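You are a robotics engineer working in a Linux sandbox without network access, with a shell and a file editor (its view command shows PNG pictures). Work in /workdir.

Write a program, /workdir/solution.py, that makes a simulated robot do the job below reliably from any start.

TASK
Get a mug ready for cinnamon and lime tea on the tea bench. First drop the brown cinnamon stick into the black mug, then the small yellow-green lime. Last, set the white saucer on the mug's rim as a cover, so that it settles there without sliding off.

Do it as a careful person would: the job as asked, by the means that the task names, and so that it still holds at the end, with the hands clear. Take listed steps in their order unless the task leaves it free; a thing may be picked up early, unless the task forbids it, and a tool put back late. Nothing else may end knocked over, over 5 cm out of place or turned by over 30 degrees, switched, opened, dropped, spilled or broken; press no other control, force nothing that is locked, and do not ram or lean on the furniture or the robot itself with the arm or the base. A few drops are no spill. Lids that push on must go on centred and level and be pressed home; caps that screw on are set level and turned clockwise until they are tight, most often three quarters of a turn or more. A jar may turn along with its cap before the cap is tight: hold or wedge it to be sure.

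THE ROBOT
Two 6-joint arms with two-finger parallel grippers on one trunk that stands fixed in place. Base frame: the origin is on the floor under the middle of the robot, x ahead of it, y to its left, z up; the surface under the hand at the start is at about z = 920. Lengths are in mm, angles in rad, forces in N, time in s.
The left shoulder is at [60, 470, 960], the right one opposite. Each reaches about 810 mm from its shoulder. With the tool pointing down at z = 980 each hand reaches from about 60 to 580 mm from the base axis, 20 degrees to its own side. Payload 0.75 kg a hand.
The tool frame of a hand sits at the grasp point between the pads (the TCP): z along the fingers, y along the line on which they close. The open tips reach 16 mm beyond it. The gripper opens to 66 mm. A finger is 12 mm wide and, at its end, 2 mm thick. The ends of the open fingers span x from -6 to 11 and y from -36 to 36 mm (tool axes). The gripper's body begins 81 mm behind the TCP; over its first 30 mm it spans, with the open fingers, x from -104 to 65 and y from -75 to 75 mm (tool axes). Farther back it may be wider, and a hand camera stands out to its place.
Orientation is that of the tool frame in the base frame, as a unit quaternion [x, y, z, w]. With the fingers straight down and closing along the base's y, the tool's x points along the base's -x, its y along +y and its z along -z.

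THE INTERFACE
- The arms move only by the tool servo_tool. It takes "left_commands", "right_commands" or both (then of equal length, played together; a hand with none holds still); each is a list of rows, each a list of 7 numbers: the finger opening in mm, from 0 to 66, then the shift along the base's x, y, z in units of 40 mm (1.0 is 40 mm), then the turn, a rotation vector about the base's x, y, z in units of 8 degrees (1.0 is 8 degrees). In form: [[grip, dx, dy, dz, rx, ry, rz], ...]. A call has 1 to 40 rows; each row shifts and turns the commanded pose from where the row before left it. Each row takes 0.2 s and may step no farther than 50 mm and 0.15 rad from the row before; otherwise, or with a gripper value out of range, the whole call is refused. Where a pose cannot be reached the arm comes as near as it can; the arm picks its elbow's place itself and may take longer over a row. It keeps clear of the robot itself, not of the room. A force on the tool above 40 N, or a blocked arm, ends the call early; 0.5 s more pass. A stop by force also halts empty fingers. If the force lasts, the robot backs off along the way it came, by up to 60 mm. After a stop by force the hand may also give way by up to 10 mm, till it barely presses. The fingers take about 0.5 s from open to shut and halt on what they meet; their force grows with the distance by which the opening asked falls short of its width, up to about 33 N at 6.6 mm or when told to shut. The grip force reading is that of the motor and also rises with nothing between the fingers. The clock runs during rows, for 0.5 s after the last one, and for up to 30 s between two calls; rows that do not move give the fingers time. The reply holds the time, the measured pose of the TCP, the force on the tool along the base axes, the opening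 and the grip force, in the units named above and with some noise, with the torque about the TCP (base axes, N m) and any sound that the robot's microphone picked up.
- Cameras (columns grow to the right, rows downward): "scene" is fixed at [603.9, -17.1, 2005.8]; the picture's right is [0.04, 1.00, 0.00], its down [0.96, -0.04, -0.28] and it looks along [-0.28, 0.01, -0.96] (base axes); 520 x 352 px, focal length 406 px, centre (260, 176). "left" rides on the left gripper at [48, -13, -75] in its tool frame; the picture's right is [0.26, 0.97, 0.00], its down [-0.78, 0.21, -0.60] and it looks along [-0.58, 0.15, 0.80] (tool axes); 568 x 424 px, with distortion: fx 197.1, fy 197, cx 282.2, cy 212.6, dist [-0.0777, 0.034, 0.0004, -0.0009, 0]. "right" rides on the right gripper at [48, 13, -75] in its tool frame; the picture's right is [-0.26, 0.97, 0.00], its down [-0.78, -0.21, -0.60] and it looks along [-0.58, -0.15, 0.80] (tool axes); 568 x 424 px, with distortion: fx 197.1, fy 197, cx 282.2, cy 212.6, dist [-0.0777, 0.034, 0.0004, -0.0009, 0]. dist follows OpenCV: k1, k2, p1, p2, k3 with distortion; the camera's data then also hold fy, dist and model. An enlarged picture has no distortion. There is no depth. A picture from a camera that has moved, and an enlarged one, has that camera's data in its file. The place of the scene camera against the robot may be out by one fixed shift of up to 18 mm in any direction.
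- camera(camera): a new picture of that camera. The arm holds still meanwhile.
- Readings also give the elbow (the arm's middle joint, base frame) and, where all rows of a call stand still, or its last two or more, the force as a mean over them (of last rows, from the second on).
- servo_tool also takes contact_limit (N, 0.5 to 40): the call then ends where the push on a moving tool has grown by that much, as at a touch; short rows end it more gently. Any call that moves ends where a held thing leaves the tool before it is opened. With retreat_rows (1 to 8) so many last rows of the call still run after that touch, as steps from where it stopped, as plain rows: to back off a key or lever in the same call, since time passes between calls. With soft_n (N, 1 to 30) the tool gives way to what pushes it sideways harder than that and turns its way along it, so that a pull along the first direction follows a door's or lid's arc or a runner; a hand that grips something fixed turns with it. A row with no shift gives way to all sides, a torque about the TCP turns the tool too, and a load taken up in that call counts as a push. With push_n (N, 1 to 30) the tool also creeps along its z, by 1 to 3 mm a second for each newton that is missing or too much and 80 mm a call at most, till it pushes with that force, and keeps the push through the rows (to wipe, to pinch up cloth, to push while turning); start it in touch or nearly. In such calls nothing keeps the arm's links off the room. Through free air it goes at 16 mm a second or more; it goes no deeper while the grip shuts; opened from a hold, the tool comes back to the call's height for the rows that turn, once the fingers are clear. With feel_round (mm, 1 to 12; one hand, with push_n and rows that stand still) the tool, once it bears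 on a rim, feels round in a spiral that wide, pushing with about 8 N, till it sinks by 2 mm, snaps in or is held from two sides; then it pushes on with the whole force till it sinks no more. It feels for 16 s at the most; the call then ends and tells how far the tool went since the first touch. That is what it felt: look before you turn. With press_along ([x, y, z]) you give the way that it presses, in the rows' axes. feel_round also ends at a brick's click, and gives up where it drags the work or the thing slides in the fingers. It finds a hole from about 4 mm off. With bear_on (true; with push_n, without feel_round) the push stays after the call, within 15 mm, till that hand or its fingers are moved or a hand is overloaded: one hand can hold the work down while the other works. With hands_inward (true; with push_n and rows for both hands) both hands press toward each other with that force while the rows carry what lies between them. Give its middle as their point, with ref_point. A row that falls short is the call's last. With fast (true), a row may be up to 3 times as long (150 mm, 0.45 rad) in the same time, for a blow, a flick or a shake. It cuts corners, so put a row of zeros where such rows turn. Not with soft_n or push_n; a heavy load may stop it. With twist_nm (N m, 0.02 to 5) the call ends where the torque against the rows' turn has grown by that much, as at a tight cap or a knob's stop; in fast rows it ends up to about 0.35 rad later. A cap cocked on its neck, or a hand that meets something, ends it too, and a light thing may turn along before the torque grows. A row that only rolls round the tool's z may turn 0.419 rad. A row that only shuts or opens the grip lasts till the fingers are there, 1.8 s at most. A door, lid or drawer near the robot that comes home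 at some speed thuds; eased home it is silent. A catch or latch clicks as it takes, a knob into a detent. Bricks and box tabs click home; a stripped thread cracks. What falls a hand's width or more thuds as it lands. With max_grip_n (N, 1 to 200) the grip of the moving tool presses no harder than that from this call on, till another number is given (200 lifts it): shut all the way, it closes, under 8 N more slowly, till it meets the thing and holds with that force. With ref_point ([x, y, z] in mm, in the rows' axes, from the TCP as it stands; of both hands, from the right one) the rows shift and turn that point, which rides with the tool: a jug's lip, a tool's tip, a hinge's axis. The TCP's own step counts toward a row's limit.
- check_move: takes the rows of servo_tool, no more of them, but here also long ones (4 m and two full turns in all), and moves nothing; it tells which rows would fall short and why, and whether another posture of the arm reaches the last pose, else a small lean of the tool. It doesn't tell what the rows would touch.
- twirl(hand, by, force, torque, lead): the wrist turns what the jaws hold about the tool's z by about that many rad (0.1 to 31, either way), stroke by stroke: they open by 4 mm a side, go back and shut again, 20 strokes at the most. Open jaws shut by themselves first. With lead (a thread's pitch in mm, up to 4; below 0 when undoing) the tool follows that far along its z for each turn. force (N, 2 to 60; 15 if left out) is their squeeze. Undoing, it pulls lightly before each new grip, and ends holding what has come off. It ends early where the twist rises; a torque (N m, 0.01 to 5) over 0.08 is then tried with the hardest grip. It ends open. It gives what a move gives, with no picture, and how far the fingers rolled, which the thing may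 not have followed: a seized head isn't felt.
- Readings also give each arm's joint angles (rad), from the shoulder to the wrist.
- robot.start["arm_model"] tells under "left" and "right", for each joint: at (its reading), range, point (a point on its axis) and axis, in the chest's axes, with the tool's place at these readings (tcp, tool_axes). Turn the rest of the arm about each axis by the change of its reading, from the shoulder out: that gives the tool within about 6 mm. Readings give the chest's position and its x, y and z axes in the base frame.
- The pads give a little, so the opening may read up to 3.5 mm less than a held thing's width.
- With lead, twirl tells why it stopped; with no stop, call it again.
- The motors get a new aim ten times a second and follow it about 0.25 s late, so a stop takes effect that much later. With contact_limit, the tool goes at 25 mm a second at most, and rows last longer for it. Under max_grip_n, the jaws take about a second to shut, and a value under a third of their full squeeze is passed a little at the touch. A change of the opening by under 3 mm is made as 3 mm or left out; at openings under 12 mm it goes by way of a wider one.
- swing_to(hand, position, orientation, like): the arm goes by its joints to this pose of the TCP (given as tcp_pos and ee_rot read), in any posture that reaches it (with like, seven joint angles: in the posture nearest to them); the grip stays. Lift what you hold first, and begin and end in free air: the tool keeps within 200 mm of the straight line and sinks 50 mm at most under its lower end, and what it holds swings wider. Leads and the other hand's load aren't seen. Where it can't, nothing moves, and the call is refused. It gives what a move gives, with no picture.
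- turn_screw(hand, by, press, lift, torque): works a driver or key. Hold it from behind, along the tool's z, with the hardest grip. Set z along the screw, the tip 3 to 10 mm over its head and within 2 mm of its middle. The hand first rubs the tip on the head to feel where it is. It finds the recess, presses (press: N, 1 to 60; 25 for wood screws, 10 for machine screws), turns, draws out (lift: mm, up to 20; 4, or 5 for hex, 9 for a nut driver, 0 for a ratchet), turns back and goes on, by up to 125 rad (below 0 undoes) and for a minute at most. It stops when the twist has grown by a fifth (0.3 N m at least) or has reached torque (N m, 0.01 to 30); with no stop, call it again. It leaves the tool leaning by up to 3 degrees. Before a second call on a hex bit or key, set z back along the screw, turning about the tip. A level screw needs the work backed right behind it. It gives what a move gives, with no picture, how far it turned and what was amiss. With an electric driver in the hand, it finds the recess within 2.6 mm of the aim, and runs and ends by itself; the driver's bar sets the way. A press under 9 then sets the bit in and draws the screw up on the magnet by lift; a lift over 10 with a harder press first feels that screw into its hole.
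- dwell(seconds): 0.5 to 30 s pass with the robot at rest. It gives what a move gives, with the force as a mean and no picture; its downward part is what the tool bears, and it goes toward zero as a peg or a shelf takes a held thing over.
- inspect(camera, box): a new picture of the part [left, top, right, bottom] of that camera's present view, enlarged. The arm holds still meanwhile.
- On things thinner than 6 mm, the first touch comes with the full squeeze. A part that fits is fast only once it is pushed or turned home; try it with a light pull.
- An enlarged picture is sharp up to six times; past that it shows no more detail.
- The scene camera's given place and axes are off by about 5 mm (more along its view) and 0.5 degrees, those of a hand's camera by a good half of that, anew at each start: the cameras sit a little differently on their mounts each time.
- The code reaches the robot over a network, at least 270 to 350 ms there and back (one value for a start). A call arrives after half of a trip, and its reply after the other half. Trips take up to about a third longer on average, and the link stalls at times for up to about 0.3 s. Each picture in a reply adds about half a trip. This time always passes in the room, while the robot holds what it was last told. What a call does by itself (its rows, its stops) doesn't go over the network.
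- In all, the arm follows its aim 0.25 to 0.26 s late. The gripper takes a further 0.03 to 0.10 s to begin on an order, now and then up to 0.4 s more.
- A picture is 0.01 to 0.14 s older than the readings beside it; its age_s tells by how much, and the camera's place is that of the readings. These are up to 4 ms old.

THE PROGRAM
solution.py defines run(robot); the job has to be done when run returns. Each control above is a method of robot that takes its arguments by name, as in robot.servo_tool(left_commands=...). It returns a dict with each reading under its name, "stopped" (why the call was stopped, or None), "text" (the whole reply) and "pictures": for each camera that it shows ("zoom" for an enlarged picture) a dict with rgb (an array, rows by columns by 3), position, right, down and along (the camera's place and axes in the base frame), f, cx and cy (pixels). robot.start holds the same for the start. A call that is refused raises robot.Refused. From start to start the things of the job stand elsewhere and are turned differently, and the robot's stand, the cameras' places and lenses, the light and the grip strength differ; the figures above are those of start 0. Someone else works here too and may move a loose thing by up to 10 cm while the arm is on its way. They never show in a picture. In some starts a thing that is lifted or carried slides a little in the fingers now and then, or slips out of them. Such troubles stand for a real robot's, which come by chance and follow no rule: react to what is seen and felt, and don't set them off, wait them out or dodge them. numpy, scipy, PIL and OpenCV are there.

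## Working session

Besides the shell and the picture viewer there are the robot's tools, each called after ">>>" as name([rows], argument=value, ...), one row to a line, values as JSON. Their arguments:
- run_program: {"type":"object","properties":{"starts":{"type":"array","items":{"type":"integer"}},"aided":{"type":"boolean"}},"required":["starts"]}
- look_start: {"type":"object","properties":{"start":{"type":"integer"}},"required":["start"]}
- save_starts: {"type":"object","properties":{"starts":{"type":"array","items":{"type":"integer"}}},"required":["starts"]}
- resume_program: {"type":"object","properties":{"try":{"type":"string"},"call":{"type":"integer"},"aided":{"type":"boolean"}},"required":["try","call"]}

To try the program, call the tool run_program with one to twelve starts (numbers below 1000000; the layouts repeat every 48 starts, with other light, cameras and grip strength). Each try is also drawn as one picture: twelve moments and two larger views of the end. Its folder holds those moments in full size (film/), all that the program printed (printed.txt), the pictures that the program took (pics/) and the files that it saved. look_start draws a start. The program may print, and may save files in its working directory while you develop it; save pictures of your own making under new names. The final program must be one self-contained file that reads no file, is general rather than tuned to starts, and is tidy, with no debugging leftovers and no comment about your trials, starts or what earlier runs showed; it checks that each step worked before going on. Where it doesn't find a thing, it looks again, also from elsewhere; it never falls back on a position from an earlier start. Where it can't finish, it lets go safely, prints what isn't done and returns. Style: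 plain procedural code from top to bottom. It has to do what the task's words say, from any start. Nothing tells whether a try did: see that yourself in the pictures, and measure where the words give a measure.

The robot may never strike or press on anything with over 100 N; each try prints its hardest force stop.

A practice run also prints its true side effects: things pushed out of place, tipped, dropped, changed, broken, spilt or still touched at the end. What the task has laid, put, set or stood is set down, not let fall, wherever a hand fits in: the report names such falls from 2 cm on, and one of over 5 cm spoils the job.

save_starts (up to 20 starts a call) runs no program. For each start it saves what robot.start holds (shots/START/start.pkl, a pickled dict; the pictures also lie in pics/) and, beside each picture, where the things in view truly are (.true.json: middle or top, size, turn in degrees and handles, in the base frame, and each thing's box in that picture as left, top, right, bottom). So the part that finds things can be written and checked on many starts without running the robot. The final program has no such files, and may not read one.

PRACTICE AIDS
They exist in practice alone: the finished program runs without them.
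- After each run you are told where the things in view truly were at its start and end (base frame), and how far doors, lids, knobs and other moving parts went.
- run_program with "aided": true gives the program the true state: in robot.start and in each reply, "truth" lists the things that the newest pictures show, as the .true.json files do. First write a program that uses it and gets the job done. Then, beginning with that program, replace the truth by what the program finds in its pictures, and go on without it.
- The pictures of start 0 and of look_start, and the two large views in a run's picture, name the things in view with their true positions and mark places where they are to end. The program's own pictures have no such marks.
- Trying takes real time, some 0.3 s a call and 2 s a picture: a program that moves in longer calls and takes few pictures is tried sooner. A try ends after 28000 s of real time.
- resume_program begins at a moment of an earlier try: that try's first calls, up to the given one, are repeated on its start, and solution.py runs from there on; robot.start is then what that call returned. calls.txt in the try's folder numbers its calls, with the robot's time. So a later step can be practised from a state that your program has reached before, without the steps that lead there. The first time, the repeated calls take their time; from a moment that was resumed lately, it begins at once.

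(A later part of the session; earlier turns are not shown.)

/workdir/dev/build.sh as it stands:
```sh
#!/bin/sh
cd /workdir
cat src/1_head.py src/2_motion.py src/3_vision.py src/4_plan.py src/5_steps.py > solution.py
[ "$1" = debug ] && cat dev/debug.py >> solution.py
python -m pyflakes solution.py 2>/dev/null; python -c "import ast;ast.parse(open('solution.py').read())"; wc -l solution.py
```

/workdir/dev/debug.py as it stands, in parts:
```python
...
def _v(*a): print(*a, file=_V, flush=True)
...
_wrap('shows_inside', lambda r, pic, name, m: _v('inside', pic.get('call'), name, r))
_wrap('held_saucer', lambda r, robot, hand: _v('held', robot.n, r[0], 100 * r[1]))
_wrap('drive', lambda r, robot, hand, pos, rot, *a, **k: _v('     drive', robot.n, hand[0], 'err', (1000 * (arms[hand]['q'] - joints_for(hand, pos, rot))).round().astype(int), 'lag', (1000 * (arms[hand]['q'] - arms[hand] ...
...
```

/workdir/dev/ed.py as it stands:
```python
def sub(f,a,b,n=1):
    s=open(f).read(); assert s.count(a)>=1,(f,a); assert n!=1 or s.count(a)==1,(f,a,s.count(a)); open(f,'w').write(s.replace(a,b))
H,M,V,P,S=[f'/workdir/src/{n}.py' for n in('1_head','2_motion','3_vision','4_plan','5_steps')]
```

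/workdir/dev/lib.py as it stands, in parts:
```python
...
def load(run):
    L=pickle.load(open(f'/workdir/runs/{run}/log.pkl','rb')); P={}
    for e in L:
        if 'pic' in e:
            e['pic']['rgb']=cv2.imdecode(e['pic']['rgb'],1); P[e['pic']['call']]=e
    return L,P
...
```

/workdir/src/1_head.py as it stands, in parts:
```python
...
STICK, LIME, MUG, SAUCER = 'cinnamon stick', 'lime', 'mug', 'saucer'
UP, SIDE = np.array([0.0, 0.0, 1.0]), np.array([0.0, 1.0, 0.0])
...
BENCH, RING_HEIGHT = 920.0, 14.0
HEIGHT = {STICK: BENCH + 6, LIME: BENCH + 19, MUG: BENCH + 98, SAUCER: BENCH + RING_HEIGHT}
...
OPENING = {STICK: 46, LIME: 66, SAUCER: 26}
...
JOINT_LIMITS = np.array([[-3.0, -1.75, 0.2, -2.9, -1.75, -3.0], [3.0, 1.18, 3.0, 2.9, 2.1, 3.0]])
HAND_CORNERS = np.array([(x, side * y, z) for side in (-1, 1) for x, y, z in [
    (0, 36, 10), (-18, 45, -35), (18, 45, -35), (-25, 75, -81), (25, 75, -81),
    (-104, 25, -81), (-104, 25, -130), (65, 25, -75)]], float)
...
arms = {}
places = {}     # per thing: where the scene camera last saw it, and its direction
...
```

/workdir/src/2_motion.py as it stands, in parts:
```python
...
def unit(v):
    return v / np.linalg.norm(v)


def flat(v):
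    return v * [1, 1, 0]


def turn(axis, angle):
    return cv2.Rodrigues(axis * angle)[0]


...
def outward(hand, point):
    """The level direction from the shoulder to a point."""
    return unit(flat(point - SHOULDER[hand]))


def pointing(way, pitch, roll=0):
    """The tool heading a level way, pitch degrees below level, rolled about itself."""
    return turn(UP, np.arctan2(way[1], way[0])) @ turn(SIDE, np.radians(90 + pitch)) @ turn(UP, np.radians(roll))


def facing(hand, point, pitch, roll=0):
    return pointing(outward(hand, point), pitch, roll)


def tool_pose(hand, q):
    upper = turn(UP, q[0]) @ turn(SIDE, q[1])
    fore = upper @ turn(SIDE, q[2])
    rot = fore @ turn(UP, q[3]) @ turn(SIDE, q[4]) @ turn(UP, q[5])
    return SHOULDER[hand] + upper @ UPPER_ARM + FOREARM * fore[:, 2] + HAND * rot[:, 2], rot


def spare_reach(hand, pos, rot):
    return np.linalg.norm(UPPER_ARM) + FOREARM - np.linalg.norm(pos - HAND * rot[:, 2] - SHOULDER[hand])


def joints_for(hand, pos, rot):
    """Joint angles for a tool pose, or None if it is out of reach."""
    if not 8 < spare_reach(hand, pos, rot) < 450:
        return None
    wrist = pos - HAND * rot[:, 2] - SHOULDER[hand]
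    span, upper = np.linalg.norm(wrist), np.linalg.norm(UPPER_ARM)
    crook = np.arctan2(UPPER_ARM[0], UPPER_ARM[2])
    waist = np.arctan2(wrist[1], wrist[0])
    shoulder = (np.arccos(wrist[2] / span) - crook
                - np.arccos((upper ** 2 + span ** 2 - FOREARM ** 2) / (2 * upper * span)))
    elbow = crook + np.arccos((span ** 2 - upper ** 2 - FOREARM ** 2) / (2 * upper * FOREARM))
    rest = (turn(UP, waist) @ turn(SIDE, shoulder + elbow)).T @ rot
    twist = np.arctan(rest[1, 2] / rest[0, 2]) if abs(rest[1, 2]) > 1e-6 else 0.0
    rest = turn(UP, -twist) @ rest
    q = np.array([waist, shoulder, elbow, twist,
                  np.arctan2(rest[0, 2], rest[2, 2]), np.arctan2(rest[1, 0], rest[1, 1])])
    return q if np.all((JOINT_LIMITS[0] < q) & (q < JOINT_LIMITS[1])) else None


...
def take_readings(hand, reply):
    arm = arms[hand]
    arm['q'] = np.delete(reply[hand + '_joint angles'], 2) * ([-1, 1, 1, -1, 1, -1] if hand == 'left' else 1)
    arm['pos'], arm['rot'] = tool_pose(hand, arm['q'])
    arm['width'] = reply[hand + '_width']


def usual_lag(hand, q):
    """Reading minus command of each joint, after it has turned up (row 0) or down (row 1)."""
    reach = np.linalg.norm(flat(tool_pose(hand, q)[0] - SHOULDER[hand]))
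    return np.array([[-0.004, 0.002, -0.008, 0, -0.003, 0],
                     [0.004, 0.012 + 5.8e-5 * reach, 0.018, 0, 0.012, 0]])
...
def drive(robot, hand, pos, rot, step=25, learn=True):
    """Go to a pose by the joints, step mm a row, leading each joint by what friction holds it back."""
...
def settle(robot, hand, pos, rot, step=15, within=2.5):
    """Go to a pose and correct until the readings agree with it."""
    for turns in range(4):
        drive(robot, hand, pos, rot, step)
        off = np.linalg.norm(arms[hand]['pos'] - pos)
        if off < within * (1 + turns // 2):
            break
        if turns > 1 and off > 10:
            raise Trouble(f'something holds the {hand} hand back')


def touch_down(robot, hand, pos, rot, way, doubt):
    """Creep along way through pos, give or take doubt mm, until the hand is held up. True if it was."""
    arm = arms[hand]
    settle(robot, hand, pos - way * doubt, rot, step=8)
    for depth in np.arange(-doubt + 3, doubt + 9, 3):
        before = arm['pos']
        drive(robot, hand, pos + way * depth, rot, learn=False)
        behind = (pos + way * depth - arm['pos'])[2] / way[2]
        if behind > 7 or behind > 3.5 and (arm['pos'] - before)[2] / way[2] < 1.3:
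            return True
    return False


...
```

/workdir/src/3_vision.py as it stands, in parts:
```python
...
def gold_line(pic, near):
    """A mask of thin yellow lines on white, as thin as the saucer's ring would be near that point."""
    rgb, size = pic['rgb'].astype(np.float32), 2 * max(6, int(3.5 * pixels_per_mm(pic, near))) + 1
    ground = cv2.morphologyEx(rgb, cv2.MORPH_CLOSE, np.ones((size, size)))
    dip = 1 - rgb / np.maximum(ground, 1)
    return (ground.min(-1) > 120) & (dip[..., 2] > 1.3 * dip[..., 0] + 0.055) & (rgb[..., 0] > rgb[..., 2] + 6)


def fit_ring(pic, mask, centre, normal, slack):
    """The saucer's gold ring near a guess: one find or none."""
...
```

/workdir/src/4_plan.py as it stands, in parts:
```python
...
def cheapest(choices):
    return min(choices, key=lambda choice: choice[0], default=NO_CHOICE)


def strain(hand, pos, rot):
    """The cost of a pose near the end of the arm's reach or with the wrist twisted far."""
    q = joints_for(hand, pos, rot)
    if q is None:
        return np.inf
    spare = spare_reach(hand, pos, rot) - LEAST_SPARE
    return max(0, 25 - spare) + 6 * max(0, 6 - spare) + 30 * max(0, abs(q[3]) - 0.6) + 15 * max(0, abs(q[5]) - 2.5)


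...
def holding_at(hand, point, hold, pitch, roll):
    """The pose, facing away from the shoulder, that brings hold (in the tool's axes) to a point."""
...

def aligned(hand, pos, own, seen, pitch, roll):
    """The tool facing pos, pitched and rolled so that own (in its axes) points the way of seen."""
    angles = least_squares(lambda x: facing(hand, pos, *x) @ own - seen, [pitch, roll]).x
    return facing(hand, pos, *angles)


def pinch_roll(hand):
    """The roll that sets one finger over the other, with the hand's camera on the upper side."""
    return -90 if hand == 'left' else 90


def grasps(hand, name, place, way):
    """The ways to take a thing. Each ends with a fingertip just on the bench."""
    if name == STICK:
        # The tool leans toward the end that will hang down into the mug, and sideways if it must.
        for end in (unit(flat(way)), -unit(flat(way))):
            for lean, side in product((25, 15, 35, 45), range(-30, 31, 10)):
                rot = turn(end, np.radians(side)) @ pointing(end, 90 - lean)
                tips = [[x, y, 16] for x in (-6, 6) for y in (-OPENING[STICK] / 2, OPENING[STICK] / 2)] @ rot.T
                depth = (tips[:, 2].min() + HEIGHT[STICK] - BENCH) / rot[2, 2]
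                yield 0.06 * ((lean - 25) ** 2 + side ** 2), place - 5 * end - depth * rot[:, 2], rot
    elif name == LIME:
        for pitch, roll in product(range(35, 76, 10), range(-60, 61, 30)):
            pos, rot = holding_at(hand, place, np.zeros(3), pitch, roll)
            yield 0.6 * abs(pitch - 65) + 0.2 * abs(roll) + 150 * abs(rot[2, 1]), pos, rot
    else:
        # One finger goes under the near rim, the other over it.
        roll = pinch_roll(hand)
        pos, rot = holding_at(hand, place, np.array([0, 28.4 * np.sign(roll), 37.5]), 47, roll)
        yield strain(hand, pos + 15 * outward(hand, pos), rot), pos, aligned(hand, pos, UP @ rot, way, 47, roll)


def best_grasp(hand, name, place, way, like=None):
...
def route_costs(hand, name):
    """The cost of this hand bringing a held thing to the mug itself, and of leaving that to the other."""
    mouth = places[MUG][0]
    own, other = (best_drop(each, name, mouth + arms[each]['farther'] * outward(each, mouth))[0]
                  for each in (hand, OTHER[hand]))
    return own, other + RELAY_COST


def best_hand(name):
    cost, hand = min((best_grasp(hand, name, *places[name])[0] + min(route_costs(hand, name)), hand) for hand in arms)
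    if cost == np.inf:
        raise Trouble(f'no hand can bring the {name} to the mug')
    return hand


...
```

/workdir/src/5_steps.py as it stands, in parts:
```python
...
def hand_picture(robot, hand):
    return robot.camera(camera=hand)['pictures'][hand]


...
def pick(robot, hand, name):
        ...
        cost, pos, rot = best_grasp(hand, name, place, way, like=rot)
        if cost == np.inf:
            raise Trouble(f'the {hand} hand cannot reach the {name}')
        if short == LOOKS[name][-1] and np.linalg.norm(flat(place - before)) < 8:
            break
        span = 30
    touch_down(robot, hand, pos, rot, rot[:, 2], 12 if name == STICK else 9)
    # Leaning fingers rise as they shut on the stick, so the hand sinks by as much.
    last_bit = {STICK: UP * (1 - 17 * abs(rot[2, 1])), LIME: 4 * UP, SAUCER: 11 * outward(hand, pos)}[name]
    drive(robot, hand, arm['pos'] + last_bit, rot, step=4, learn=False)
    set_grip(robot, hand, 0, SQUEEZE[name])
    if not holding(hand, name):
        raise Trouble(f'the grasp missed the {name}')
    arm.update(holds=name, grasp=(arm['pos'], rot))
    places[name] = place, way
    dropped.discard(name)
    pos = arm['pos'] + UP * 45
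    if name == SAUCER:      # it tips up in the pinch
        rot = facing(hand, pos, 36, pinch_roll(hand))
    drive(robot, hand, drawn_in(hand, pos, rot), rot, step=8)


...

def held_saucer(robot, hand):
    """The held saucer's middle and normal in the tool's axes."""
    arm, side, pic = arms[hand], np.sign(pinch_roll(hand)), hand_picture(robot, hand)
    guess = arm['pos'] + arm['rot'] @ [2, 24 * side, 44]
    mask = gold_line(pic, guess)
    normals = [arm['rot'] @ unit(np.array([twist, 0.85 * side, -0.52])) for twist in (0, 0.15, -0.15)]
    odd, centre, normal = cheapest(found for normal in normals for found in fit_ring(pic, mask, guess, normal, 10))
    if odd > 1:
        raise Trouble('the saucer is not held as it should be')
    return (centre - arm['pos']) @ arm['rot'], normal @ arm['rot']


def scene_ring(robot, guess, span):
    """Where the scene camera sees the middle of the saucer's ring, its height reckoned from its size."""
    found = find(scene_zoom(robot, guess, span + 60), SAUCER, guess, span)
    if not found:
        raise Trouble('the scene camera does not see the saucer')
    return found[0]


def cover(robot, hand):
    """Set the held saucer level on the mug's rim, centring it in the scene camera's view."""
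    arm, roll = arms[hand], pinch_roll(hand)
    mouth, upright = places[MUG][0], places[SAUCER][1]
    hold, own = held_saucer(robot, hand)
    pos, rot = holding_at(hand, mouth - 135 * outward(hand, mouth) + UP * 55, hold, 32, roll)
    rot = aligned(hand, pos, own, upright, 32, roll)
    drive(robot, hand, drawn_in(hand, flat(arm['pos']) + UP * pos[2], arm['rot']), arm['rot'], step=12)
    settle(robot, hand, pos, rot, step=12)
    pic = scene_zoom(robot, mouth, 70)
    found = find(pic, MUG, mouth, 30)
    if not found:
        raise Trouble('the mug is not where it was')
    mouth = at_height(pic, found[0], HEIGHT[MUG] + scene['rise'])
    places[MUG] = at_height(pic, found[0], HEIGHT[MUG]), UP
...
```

View /tmp/a.png

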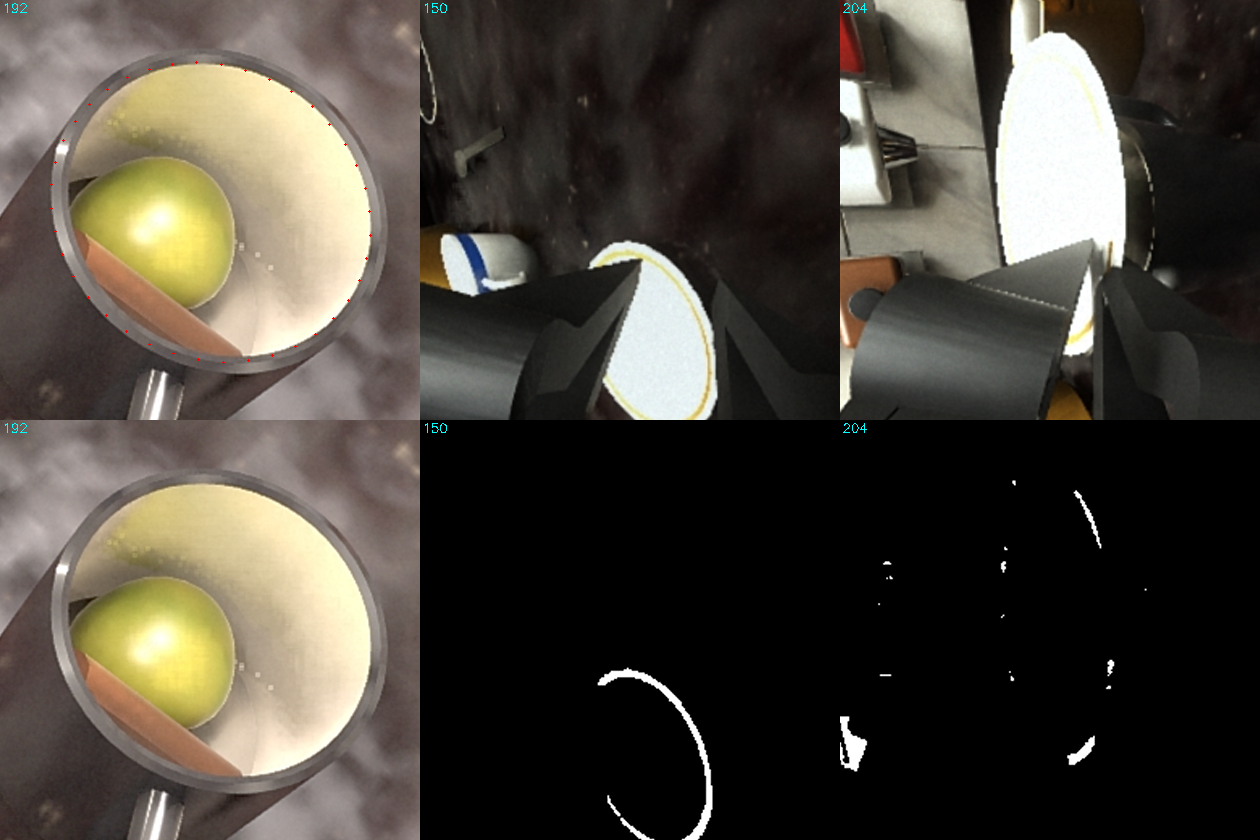

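```bash
cd /workdir; cp -r src dev/src_v3; cat > /tmp/e1.py <<'E'
exec(open('/workdir/dev/ed.py').read())
# joint limits: clipped on the way, respected in plans
sub(M,'''    """Joint angles for a tool pose, or None if it is out of reach."""
    if not 8 < spare_reach(hand, pos, rot) < 450:
        return None
''','''    """Joint angles for a tool pose, as far as the joints turn, or None if it is out of reach."""
    if not 8 < spare_reach(hand, pos, rot) < 450:
        return None
''')
sub(M,'''    q = np.array([waist, shoulder, elbow, twist,
                  np.arctan2(rest[0, 2], rest[2, 2]), np.arctan2(rest[1, 0], rest[1, 1])])
    return q if np.all((JOINT_LIMITS[0] < q) & (q < JOINT_LIMITS[1])) else None
''','''    bend, roll = np.arctan2(rest[0, 2], rest[2, 2]), np.arctan2(rest[1, 0], rest[1, 1])
    return np.clip([waist, shoulder, elbow, twist, bend, roll], *JOINT_LIMITS)
''')
sub(M,'''        off = np.linalg.norm(arms[hand]['pos'] - pos)
''','''        off = np.linalg.norm(arms[hand]['pos'] - tool_pose(hand, joints_for(hand, pos, rot))[0])
''')
sub(P,'''    if q is None:
        return np.inf
''','''    if q is None or np.any(q == JOINT_LIMITS):
        return np.inf
''')
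# touch
sub(M,'''    arm = arms[hand]
    settle(robot, hand, pos - way * doubt, rot, step=8)
    for depth in np.arange(-doubt + 3, doubt + 9, 3):
        before = arm['pos']
        drive(robot, hand, pos + way * depth, rot, learn=False)
        behind = (pos + way * depth - arm['pos'])[2] / way[2]
        if behind > 7 or behind > 3.5 and (arm['pos'] - before)[2] / way[2] < 1.3:
            return True
    return False
''','''    settle(robot, hand, pos - way * doubt, rot, step=8)
    for depth in np.arange(-doubt + 3, doubt + 12, 3):
        drive(robot, hand, pos + way * depth, rot, learn=False)
        if (arms[hand]['pos'] - pos - way * depth)[2] > 4.8:
            return True
    return False
''')
# saucer pinch
sub(P,'''        # One finger goes under the near rim, the other over it.
        roll = pinch_roll(hand)
        pos, rot = holding_at(hand, place, np.array([0, 28.4 * np.sign(roll), 37.5]), 47, roll)
        yield strain(hand, pos + 15 * outward(hand, pos), rot), pos, aligned(hand, pos, UP @ rot, way, 47, roll)
''','''        # One finger goes under the rim, the other over it.
        roll = pinch_roll(hand)
        lower_tip = np.array([0, -np.sign(roll) * (OPENING[SAUCER] / 2 + 2), 16])
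        for pitch, yaw in product((47, 43, 40, 37), (0, -15, 15, -30, 30)):
            heading = turn(UP, np.radians(yaw)) @ outward(hand, place)
            rot = aligned(heading, UP @ pointing(heading, pitch, roll), way, pitch, roll)
            pos = place - 46.4 * heading - RING_HEIGHT * UP - rot @ lower_tip
            yield 0.6 * abs(yaw) + strain(hand, pos + 15 * heading, rot), pos, rot
''')
sub(P,'''def aligned(hand, pos, own, seen, pitch, roll):
    """The tool facing pos, pitched and rolled so that own (in its axes) points the way of seen."""
    angles = least_squares(lambda x: facing(hand, pos, *x) @ own - seen, [pitch, roll]).x
    return facing(hand, pos, *angles)
''','''def aligned(heading, own, seen, pitch, roll):
    """The tool on a level heading, pitched and rolled so that own (in its axes) points the way of seen."""
    return pointing(heading, *least_squares(lambda x: pointing(heading, *x) @ own - seen, [pitch, roll]).x)
''')
sub(S,"aligned(hand, pos, own, upright, 32, roll)","aligned(outward(hand, pos), own, upright, 32, roll)",2)
sub(S,"SAUCER: 11 * outward(hand, pos)}","SAUCER: 11 * unit(flat(rot[:, 2]))}")
sub(S,"rot = facing(hand, pos, 36, pinch_roll(hand))","rot = pointing(rot[:, 2], 36, pinch_roll(hand))")
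E
python /tmp/e1.py; cat > dev/t_mc.py <<'E'
import json,time
for f in('1_head','2_motion','3_vision','4_plan'): exec(open(f'/workdir/src/{f}.py').read())
np.set_printoptions(precision=0,suppress=True,linewidth=200)
L=json.load(open('/workdir/dev/layouts.json')); rng=np.random.default_rng(0)
pit=lambda r: np.degrees(np.arcsin(-r[2,2])); n=0; R=[]
for s,l in L.items():
  for k in range(7):
    places.clear(); arms.update(left={'farther':8},right={'farther':8})
    for m in (MUG,SAUCER): places[m]=(np.array([*l[m][0],HEIGHT[m]]),UP)
    a=rng.uniform(0,6.28); p=places[SAUCER][0]+(k>0)*rng.uniform(60,100)*np.array([np.cos(a),np.sin(a),0])
    if np.linalg.norm(flat(p-places[MUG][0]))<105: continue
    places[SAUCER]=p,UP; n+=1
    try: h=best_hand(SAUCER)
    except Trouble: print(s,'NONE',p,places[MUG][0]); continue
    c,pos,rot=best_grasp(h,SAUCER,p,UP); cs=pos+HAND_CORNERS@rot.T
    gap=np.maximum(np.linalg.norm(flat(cs-places[MUG][0]),axis=1)-39,cs[:,2]-1018).min()
    o=outward(h,p); yaw=np.degrees(np.arctan2(rot[1,2],rot[0,2])-np.arctan2(o[1],o[0]))
    if yaw**2>1 or pit(rot)<46 or gap<25 or c>40: print(s,k,h[0],p[:2],places[MUG][0][:2],'c%.0f p%.0f y%.0f gap%.0f ~%.0f'%(c,pit(rot),yaw,gap,spare_reach(h,pos+11*o,rot)),np.round(route_costs(h,SAUCER)))
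print(n)
E
time python dev/t_mc.py
```

```text
0 1 l [581. 215.] [564.   5.] c31 p47 y15 gap139 ~170 [ 0. 45.]
0 2 l [559. 111.] [564.   5.] c30 p47 y15 gap73 ~136 [ 0. 45.]
0 5 l [546. 145.] [564.   5.] c25 p47 y15 gap108 ~165 [ 0. 45.]
0 6 l [560. 152.] [564.   5.] c27 p47 y15 gap108 ~157 [ 0. 45.]
1 6 l [634. 188.] [639.  35.] c24 p47 y15 gap103 ~112 [  1. 112.]
2 2 l [603. 300.] [526.  58.] c50 p47 y15 gap141 ~180 [ 0. 45.]
2 5 l [612. 203.] [526.  58.] c58 p47 y15 gap57 ~138 [ 0. 45.]
3 0 l [570. 123.] [571.   5.] c30 p47 y15 gap82 ~134 [ 0. 45.]
3 2 l [582. 207.] [571.   5.] c29 p47 y15 gap135 ~165 [ 0. 45.]
3 3 l [651. 170.] [571.   5.] c56 p47 y15 gap79 ~91 [ 0. 45.]
4 0 l [611. 159.] [520.  29.] c62 p47 y15 gap48 ~119 [ 0. 45.]
4 1 l [619. 221.] [520.  29.] c61 p47 y15 gap101 ~139 [ 0. 45.]
4 2 l [555. 197.] [520.  29.] c43 p47 y15 gap98 ~184 [ 0. 45.]
4 3 l [681. 204.] [520.  29.] c85 p47 y15 gap93 ~78 [ 0. 45.]
4 4 l [585. 242.] [520.  29.] c49 p47 y15 gap123 ~177 [ 0. 45.]
4 5 l [642. 252.] [520.  29.] c67 p47 y15 gap130 ~130 [ 0. 45.]
4 6 l [569. 207.] [520.  29.] c46 p47 y15 gap99 ~177 [ 0. 45.]
5 4 l [710. 249.] [687. 110.] c27 p47 y15 gap60 ~67 [ 1. inf]
6 0 l [598. 113.] [517. -11.] c62 p47 y15 gap50 ~107 [ 0. 45.]
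6 2 l [665. 172.] [517. -11.] c83 p47 y15 gap104 ~79 [ 0. 45.]
6 3 l [687.  69.] [517. -11.] c141 p43 y0 gap56 ~33 [ 0. 45.]
6 4 l [692. 122.] [517. -11.] c109 p47 y0 gap97 ~41 [ 0. 45.]
6 5 l [696. 101.] [517. -11.] c132 p43 y-0 gap83 ~42 [ 0. 45.]
6 6 l [657. 193.] [517. -11.] c78 p47 y15 gap121 ~95 [ 0. 45.]
7 0 l [564. 176.] [533.  53.] c40 p47 y15 gap63 ~166 [ 0. 45.]
7 5 l [650. 198.] [533.  53.] c69 p47 y15 gap60 ~103 [ 0. 45.]
8 0 l [615. 165.] [506.  27.] c69 p47 y15 gap56 ~119 [ 0. 45.]
8 1 l [619.  85.] [506.  27.] c109 p47 y-15 gap38 ~75 [ 0. 45.]
8 2 l [671. 138.] [506.  27.] c91 p47 y15 gap45 ~58 [ 0. 45.]
8 3 l [649. 112.] [506.  27.] c89 p47 y-0 gap43 ~73 [ 0. 45.]
8 4 l [572. 229.] [506.  27.] c52 p47 y15 gap115 ~183 [ 0. 45.]
8 5 l [696. 147.] [506.  27.] c104 p47 y0 gap89 ~50 [ 0. 45.]
8 6 l [611. 235.] [506.  27.] c63 p47 y15 gap117 ~151 [ 0. 45.]
9 0 l [656. 106.] [603. -26.] c49 p47 y15 gap62 ~56 [ 4. 45.]
9 1 l [707. 156.] [603. -26.] c74 p47 y0 gap119 ~44 [ 4. 45.]
9 4 l [638. 180.] [603. -26.] c37 p47 y15 gap129 ~106 [ 4. 45.]
9 6 l [728.  87.] [603. -26.] c201 p37 y0 gap65 ~25 [ 4. 45.]
10 3 l [627. 134.] [ 632. -120.] c25 p47 y15 gap196 ~94 [inf 45.]
10 4 r [457. 156.] [ 632. -120.] c53 p43 y0 gap154 ~35 [ 0. inf]
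10 5 l [611. 114.] [ 632. -120.] c24 p47 y15 gap189 ~96 [inf 45.]
11 1 l [647. 223.] [631.  62.] c27 p47 y15 gap90 ~115 [  0. 191.]
11 2 l [627. 199.] [631.  62.] c24 p47 y15 gap90 ~123 [  0. 191.]
12 3 l [649.  78.] [623. -33.] c43 p47 y15 gap63 ~46 [39. 45.]
12 5 l [662. 100.] [623. -33.] c45 p47 y15 gap70 ~48 [39. 45.]
12 6 l [627.  87.] [623. -33.] c32 p47 y15 gap82 ~70 [39. 45.]
13 0 l [555. 143.] [548.  -2.] c33 p47 y15 gap101 ~157 [ 0. 45.]
13 4 l [583. 219.] [548.  -2.] c38 p47 y15 gap142 ~170 [ 0. 45.]
13 6 l [637. 133.] [548.  -2.] c63 p47 y15 gap55 ~85 [ 0. 45.]
14 0 l [535. 135.] [536. -20.] c32 p47 y15 gap116 ~168 [ 0. 45.]
14 1 l [618. 123.] [536. -20.] c61 p47 y15 gap65 ~96 [ 0. 45.]
14 5 l [596. 120.] [536. -20.] c53 p47 y15 gap69 ~112 [ 0. 45.]
15 0 l [560. 148.] [577. -43.] c24 p47 y15 gap151 ~156 [ 2. 45.]
15 1 l [642. 182.] [577. -43.] c50 p47 y15 gap140 ~103 [ 2. 45.]
15 2 l [625. 188.] [577. -43.] c43 p47 y15 gap149 ~121 [ 2. 45.]
15 3 l [615.  92.] [577. -43.] c46 p47 y15 gap76 ~81 [ 2. 45.]
15 4 l [637. 100.] [577. -43.] c53 p47 y15 gap72 ~68 [ 2. 45.]
15 5 l [616. 115.] [577. -43.] c45 p47 y15 gap93 ~93 [ 2. 45.]
15 6 l [616. 176.] [577. -43.] c41 p47 y15 gap142 ~123 [ 2. 45.]
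16 0 r [518. 100.] [ 588. -122.] c44 p47 y0 gap52 ~32 [ 0. inf]
16 3 r [499.  24.] [ 588. -122.] c24 p47 y-15 gap64 ~92 [ 0. inf]
16 5 l [587. 146.] [ 588. -122.] c28 p47 y15 gap209 ~132 [inf 45.]
17 0 l [654. 279.] [632. 106.] c26 p47 y15 gap88 ~128 [ 0. inf]
17 2 l [679. 204.] [632. 106.] c44 p47 y0 gap47 ~88 [ 0. inf]
17 3 l [686. 201.] [632. 106.] c47 p47 y0 gap41 ~80 [ 0. inf]
17 5 l [740. 316.] [632. 106.] c59 p47 y0 gap126 ~65 [ 0. inf]
18 2 l [648. 192.] [612.  62.] c37 p47 y15 gap57 ~102 [  0. 104.]
18 5 l [623. 170.] [612.  62.] c29 p47 y15 gap63 ~114 [  0. 104.]
20 0 l [567. 187.] [575.  -6.] c25 p47 y15 gap141 ~169 [ 0. 45.]
20 1 l [635. 146.] [575.  -6.] c50 p47 y15 gap75 ~93 [ 0. 45.]
20 2 l [625. 120.] [575.  -6.] c48 p47 y15 gap59 ~89 [ 0. 45.]
21 0 l [634. 164.] [567.  40.] c52 p47 y15 gap43 ~102 [ 0. 45.]
21 1 l [704. 232.] [567.  40.] c73 p47 y15 gap99 ~67 [ 0. 45.]
21 3 l [700. 113.] [567.  40.] c142 p43 y-15 gap51 ~35 [ 0. 45.]
21 4 l [720. 186.] [567.  40.] c91 p47 y0 gap90 ~45 [ 0. 45.]
21 6 l [543. 146.] [567.  40.] c25 p47 y15 gap76 ~168 [ 0. 45.]
23 0 l [551. 191.] [539.  24.] c34 p47 y15 gap109 ~184 [ 0. 45.]
23 2 l [590. 269.] [539.  24.] c42 p47 y15 gap152 ~182 [ 0. 45.]
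23 4 l [615. 167.] [539.  24.] c55 p47 y15 gap61 ~120 [ 0. 45.]
23 6 l [600. 273.] [539.  24.] c44 p47 y15 gap153 ~174 [ 0. 45.]
24 0 l [677. 210.] [620.  79.] c43 p47 y15 gap44 ~84 [  0. 219.]
24 1 l [691. 291.] [620.  79.] c44 p47 y15 gap109 ~97 [  0. 219.]
24 2 l [765. 217.] [620.  79.] c129 p40 y0 gap75 ~37 [  0. 219.]
24 5 l [679. 293.] [620.  79.] c39 p47 y15 gap113 ~109 [  0. 219.]
26 0 l [548. 149.] [542. -18.] c33 p47 y15 gap119 ~166 [ 0. 45.]
26 2 l [612. 139.] [542. -18.] c55 p47 y15 gap79 ~109 [ 0. 45.]
26 6 l [612. 186.] [542. -18.] c52 p47 y15 gap119 ~130 [ 0. 45.]
27 0 l [557. 195.] [520.  79.] c43 p47 y15 gap52 ~181 [ 0. 45.]
27 1 l [623. 212.] [520.  79.] c63 p47 y15 gap44 ~132 [ 0. 45.]
27 2 l [620. 172.] [520.  79.] c83 p47 y0 gap34 ~126 [ 0. 45.]
29 0 l [542. 104.] [545. -17.] c31 p47 y15 gap88 ~146 [ 0. 45.]
29 1 l [581. 178.] [545. -17.] c40 p47 y15 gap123 ~153 [ 0. 45.]
29 2 l [628.  81.] [545. -17.] c68 p47 y0 gap53 ~74 [ 0. 45.]
29 3 l [624.  94.] [545. -17.] c66 p47 y0 gap64 ~83 [ 0. 45.]
29 4 l [635.  94.] [545. -17.] c70 p47 y-0 gap62 ~75 [ 0. 45.]
30 4 l [660. 257.] [626.  25.] c31 p47 y15 gap142 ~116 [ 0. 79.]
31 0 l [549. 217.] [520.  79.] c40 p47 y0 gap98 ~206 [ 0. 45.]
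31 4 l [634. 201.] [520.  79.] c72 p47 y0 gap59 ~126 [ 0. 45.]
194
real	0m6.509s
user	0m6.439s
sys	0m0.073s
```

```bash
cd /workdir; cat > /tmp/e2.py <<'E'
exec(open('/workdir/dev/ed.py').read())
sub(P,'''        # One finger goes under the rim, the other over it.
        roll = pinch_roll(hand)
        lower_tip = np.array([0, -np.sign(roll) * (OPENING[SAUCER] / 2 + 2), 16])
        for pitch, yaw in product((47, 43, 40, 37), (0, -15, 15, -30, 30)):
            heading = turn(UP, np.radians(yaw)) @ outward(hand, place)
            rot = aligned(heading, UP @ pointing(heading, pitch, roll), way, pitch, roll)
            pos = place - 46.4 * heading - RING_HEIGHT * UP - rot @ lower_tip
            yield 0.6 * abs(yaw) + strain(hand, pos + 15 * heading, rot), pos, rot
''','''        # One finger goes under the near rim, the other over it; a flatter hand reaches farther.
        out, roll = outward(hand, place), pinch_roll(hand)
        lower_tip = np.array([0, -np.sign(roll) * (OPENING[SAUCER] / 2 + 2), 16])
        for pitch in (47, 43, 40, 37):
            rot = aligned(hand, place, UP @ pointing(out, pitch, roll), way, pitch, roll)
            pos = place - 46.4 * out - RING_HEIGHT * UP - rot @ lower_tip
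            yield strain(hand, pos + 15 * out, rot), pos, rot
''')
sub(P,'''def aligned(heading, own, seen, pitch, roll):
    """The tool on a level heading, pitched and rolled so that own (in its axes) points the way of seen."""
    return pointing(heading, *least_squares(lambda x: pointing(heading, *x) @ own - seen, [pitch, roll]).x)
''','''def aligned(hand, pos, own, seen, pitch, roll):
    """The tool facing pos, pitched and rolled so that own (in its axes) points the way of seen."""
    angles = least_squares(lambda x: facing(hand, pos, *x) @ own - seen, [pitch, roll]).x
    return facing(hand, pos, *angles)
''')
sub(S,"aligned(outward(hand, pos), own, upright, 32, roll)","aligned(hand, pos, own, upright, 32, roll)",2)
sub(S,"SAUCER: 11 * unit(flat(rot[:, 2]))}","SAUCER: 11 * outward(hand, pos)}")
sub(S,"rot = pointing(rot[:, 2], 36, pinch_roll(hand))","rot = facing(hand, pos, 36, pinch_roll(hand))")
E
python /tmp/e2.py; sed -i 's/if yaw\*\*2>1 or pit(rot)<46 or gap<25 or c>40/if pit(rot)<46 or gap<30/; s/range(7)/range(25)/' dev/t_mc.py; python dev/t_mc.py
```

```text
4 21 l [636.  84.] [520.  29.] c139 p47 y0 gap8 ~69 [ 0. 45.]
4 22 l [643.  81.] [520.  29.] c142 p47 y0 gap8 ~61 [ 0. 45.]
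6 18 l [618.  33.] [517. -11.] c137 p47 y0 gap3 ~54 [ 0. 45.]
8 8 l [632.  71.] [506.  27.] c144 p47 y0 gap4 ~65 [ 0. 45.]
8 11 l [626.  99.] [506.  27.] c114 p47 y0 gap25 ~85 [ 0. 45.]
8 17 l [606.  85.] [506.  27.] c134 p47 y0 gap11 ~93 [ 0. 45.]
8 20 l [592. 101.] [506.  27.] c94 p47 y-0 gap29 ~113 [ 0. 45.]
9 3 l [726.  76.] [603. -26.] c222 p37 y0 gap56 ~23 [ 4. 45.]
9 5 l [705.  68.] [603. -26.] c141 p37 y0 gap51 ~36 [ 4. 45.]
9 12 l [739. 143.] [603. -26.] c137 p40 y0 gap113 ~33 [ 4. 45.]
9 13 l [689.  37.] [603. -26.] c162 p37 y-0 gap31 ~33 [ 4. 45.]
10 18 r [464. 142.] [ 632. -120.] c45 p43 y-0 gap142 ~43 [ 0. inf]
12 1 r [543.  64.] [623. -33.] c48 p47 y-0 gap28 ~43 [ 0. 84.]
12 7 r [528.  88.] [623. -33.] c53 p43 y0 gap35 ~48 [ 0. 84.]
16 3 r [465. 150.] [ 588. -122.] c52 p43 y-0 gap109 ~36 [ 0. inf]
16 7 r [468. 153.] [ 588. -122.] c59 p43 y0 gap109 ~32 [ 0. inf]
21 6 l [685. 110.] [567.  40.] c135 p47 y0 gap17 ~42 [ 0. 45.]
21 7 l [722. 124.] [567.  40.] c139 p40 y0 gap42 ~39 [ 0. 45.]
21 9 l [683. 103.] [567.  40.] c146 p47 y0 gap10 ~40 [ 0. 45.]
21 11 l [660. 104.] [567.  40.] c128 p47 y-0 gap11 ~59 [ 0. 45.]
21 12 l [688. 104.] [567.  40.] c151 p47 y0 gap12 ~36 [ 0. 45.]
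24 7 l [755. 226.] [620.  79.] c106 p43 y0 gap80 ~40 [  0. 219.]
24 9 l [741. 193.] [620.  79.] c102 p43 y0 gap49 ~41 [  0. 219.]
24 17 l [767. 196.] [620.  79.] c147 p37 y0 gap58 ~37 [  0. 219.]
24 23 l [773. 235.] [620.  79.] c132 p40 y0 gap92 ~36 [  0. 219.]
27 8 l [612. 139.] [520.  79.] c127 p47 y0 gap7 ~116 [ 0. 45.]
27 13 l [614. 154.] [520.  79.] c112 p47 y0 gap19 ~123 [ 0. 45.]
27 20 l [625. 147.] [520.  79.] c131 p47 y0 gap12 ~110 [ 0. 45.]
27 21 l [621. 152.] [520.  79.] c119 p47 y0 gap17 ~116 [ 0. 45.]
27 24 l [635. 140.] [520.  79.] c135 p47 y0 gap7 ~98 [ 0. 45.]
31 20 l [607. 147.] [520.  79.] c117 p47 y0 gap15 ~125 [ 0. 45.]
31 22 l [597. 159.] [520.  79.] c86 p47 y0 gap29 ~139 [ 0. 45.]
677
```

```bash
cd /workdir; cat > /tmp/e3.py <<'E'
exec(open('/workdir/dev/ed.py').read())
s=open(S).read(); a=s.index('def held_saucer'); b=s.index('def scene_ring')
s=s[:a]+'''def held_saucer(robot, hand, hold, own):
    """The held saucer's middle and normal in the tool's axes; the given ones where glare hides its ring."""
    arm, pic = arms[hand], hand_picture(robot, hand)
    guess = arm['pos'] + arm['rot'] @ hold
    mask = gold_line(pic, guess)
    normals = [arm['rot'] @ unit(own + [twist, 0, 0]) for twist in (0, 0.15, -0.15)]
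    odd, centre, normal = cheapest(found for normal in normals for found in fit_ring(pic, mask, guess, normal, 10))
    return ((centre - arm['pos']) @ arm['rot'], normal @ arm['rot']) if odd < 0.9 else (hold, own)


'''+s[b:]
open(S,'w').write(s)
sub(S,'''    hold, own = held_saucer(robot, hand)
    pos, rot = holding_at(hand, mouth - 135''','''    side = np.sign(roll)
    hold, own = held_saucer(robot, hand, np.array([2, 24 * side, 43]), np.array([0, 0.854 * side, -0.52]))
    pos, rot = holding_at(hand, mouth - 135''')
sub(S,'''            hold, own = held_saucer(robot, hand)
''','''            hold, own = held_saucer(robot, hand, hold, own)
''')
sub('/workdir/dev/debug.py',"lambda r, robot, hand: _v('held', robot.n, r[0], 100 * r[1])","lambda r, robot, hand, h, o: _v('held', robot.n, r[0], 100 * r[1], 'KEPT' if r[0] is h else '')")
E
python /tmp/e3.py; sh dev/build.sh debug; python dev/t_plan.py | cut -c1-170 | head -12
```

```text
995 solution.py
 0 | r g0 p65 ~160 s0 d6 p30 ~65 | l g0 p65 ~167 d11 p35 ~51 | l g15 p47 ~231 d0 p32 ~111
 1 | r g0 p65 ~190 s0 RELAY14 [371.  55.] d19 p20 ~59 | l g3 p65 ~43 d27 p20 ~52 | l g15 p47 ~216 d0 p32 ~74
 2 | r g0 p65 ~251 s0 d13 p25 ~67 | l g0 p65 ~178 d1 p50 ~62 | l g35 p47 ~227 d0 p32 ~171
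 3 | r g0 p65 ~242 s0 d7 p30 ~61 | r g0 p65 ~87 d15 p30 ~54 | l g35 p47 ~153 d0 p32 ~106
 4 | r g0 p65 ~215 s0 d7 p35 ~64 | l g0 p65 ~136 d4 p45 ~64 | l g67 p47 ~138 d0 p32 ~156
 5 | r g0 p65 ~82 s0 RELAY9 [441. -10.] d14 p25 ~49 | l g0 p65 ~108 d21 p20 ~54 | l g15 p47 ~161 d0 p32 ~76
 6 | r g0 p65 ~224 s0 d4 p35 ~93 | l g0 p65 ~228 d7 p40 ~57 | l g67 p47 ~126 d0 p32 ~132
 7 | r g0 p65 ~204 s0 d13 p25 ~66 | l g0 p65 ~154 d3 p50 ~54 | l g44 p47 ~185 d0 p32 ~163
 8 | r g6 p63 ~104 s10 d6 p35 ~74 | l g0 p65 ~212 d3 p50 ~55 | l g73 p47 ~138 d0 p32 ~164
 9 | r g0 p65 ~234 s0 d6 p25 ~69 | r g2 p65 ~44 d13 p30 ~50 | l g53 p47 ~75 d2 p32 ~63
10 | r g0 p65 ~163 s0 d1 p35 ~71 | r g0 p65 ~70 d9 p35 ~65 | l g15 p47 ~171 RELAY31 [497.  33.] d0 p32 ~125
11 | r g6 p63 ~74 s10 RELAY2 [398. -27.] d13 p25 ~69 | l g0 p65 ~175 d21 p25 ~58 | l g15 p47 ~196 d0 p32 ~95
```

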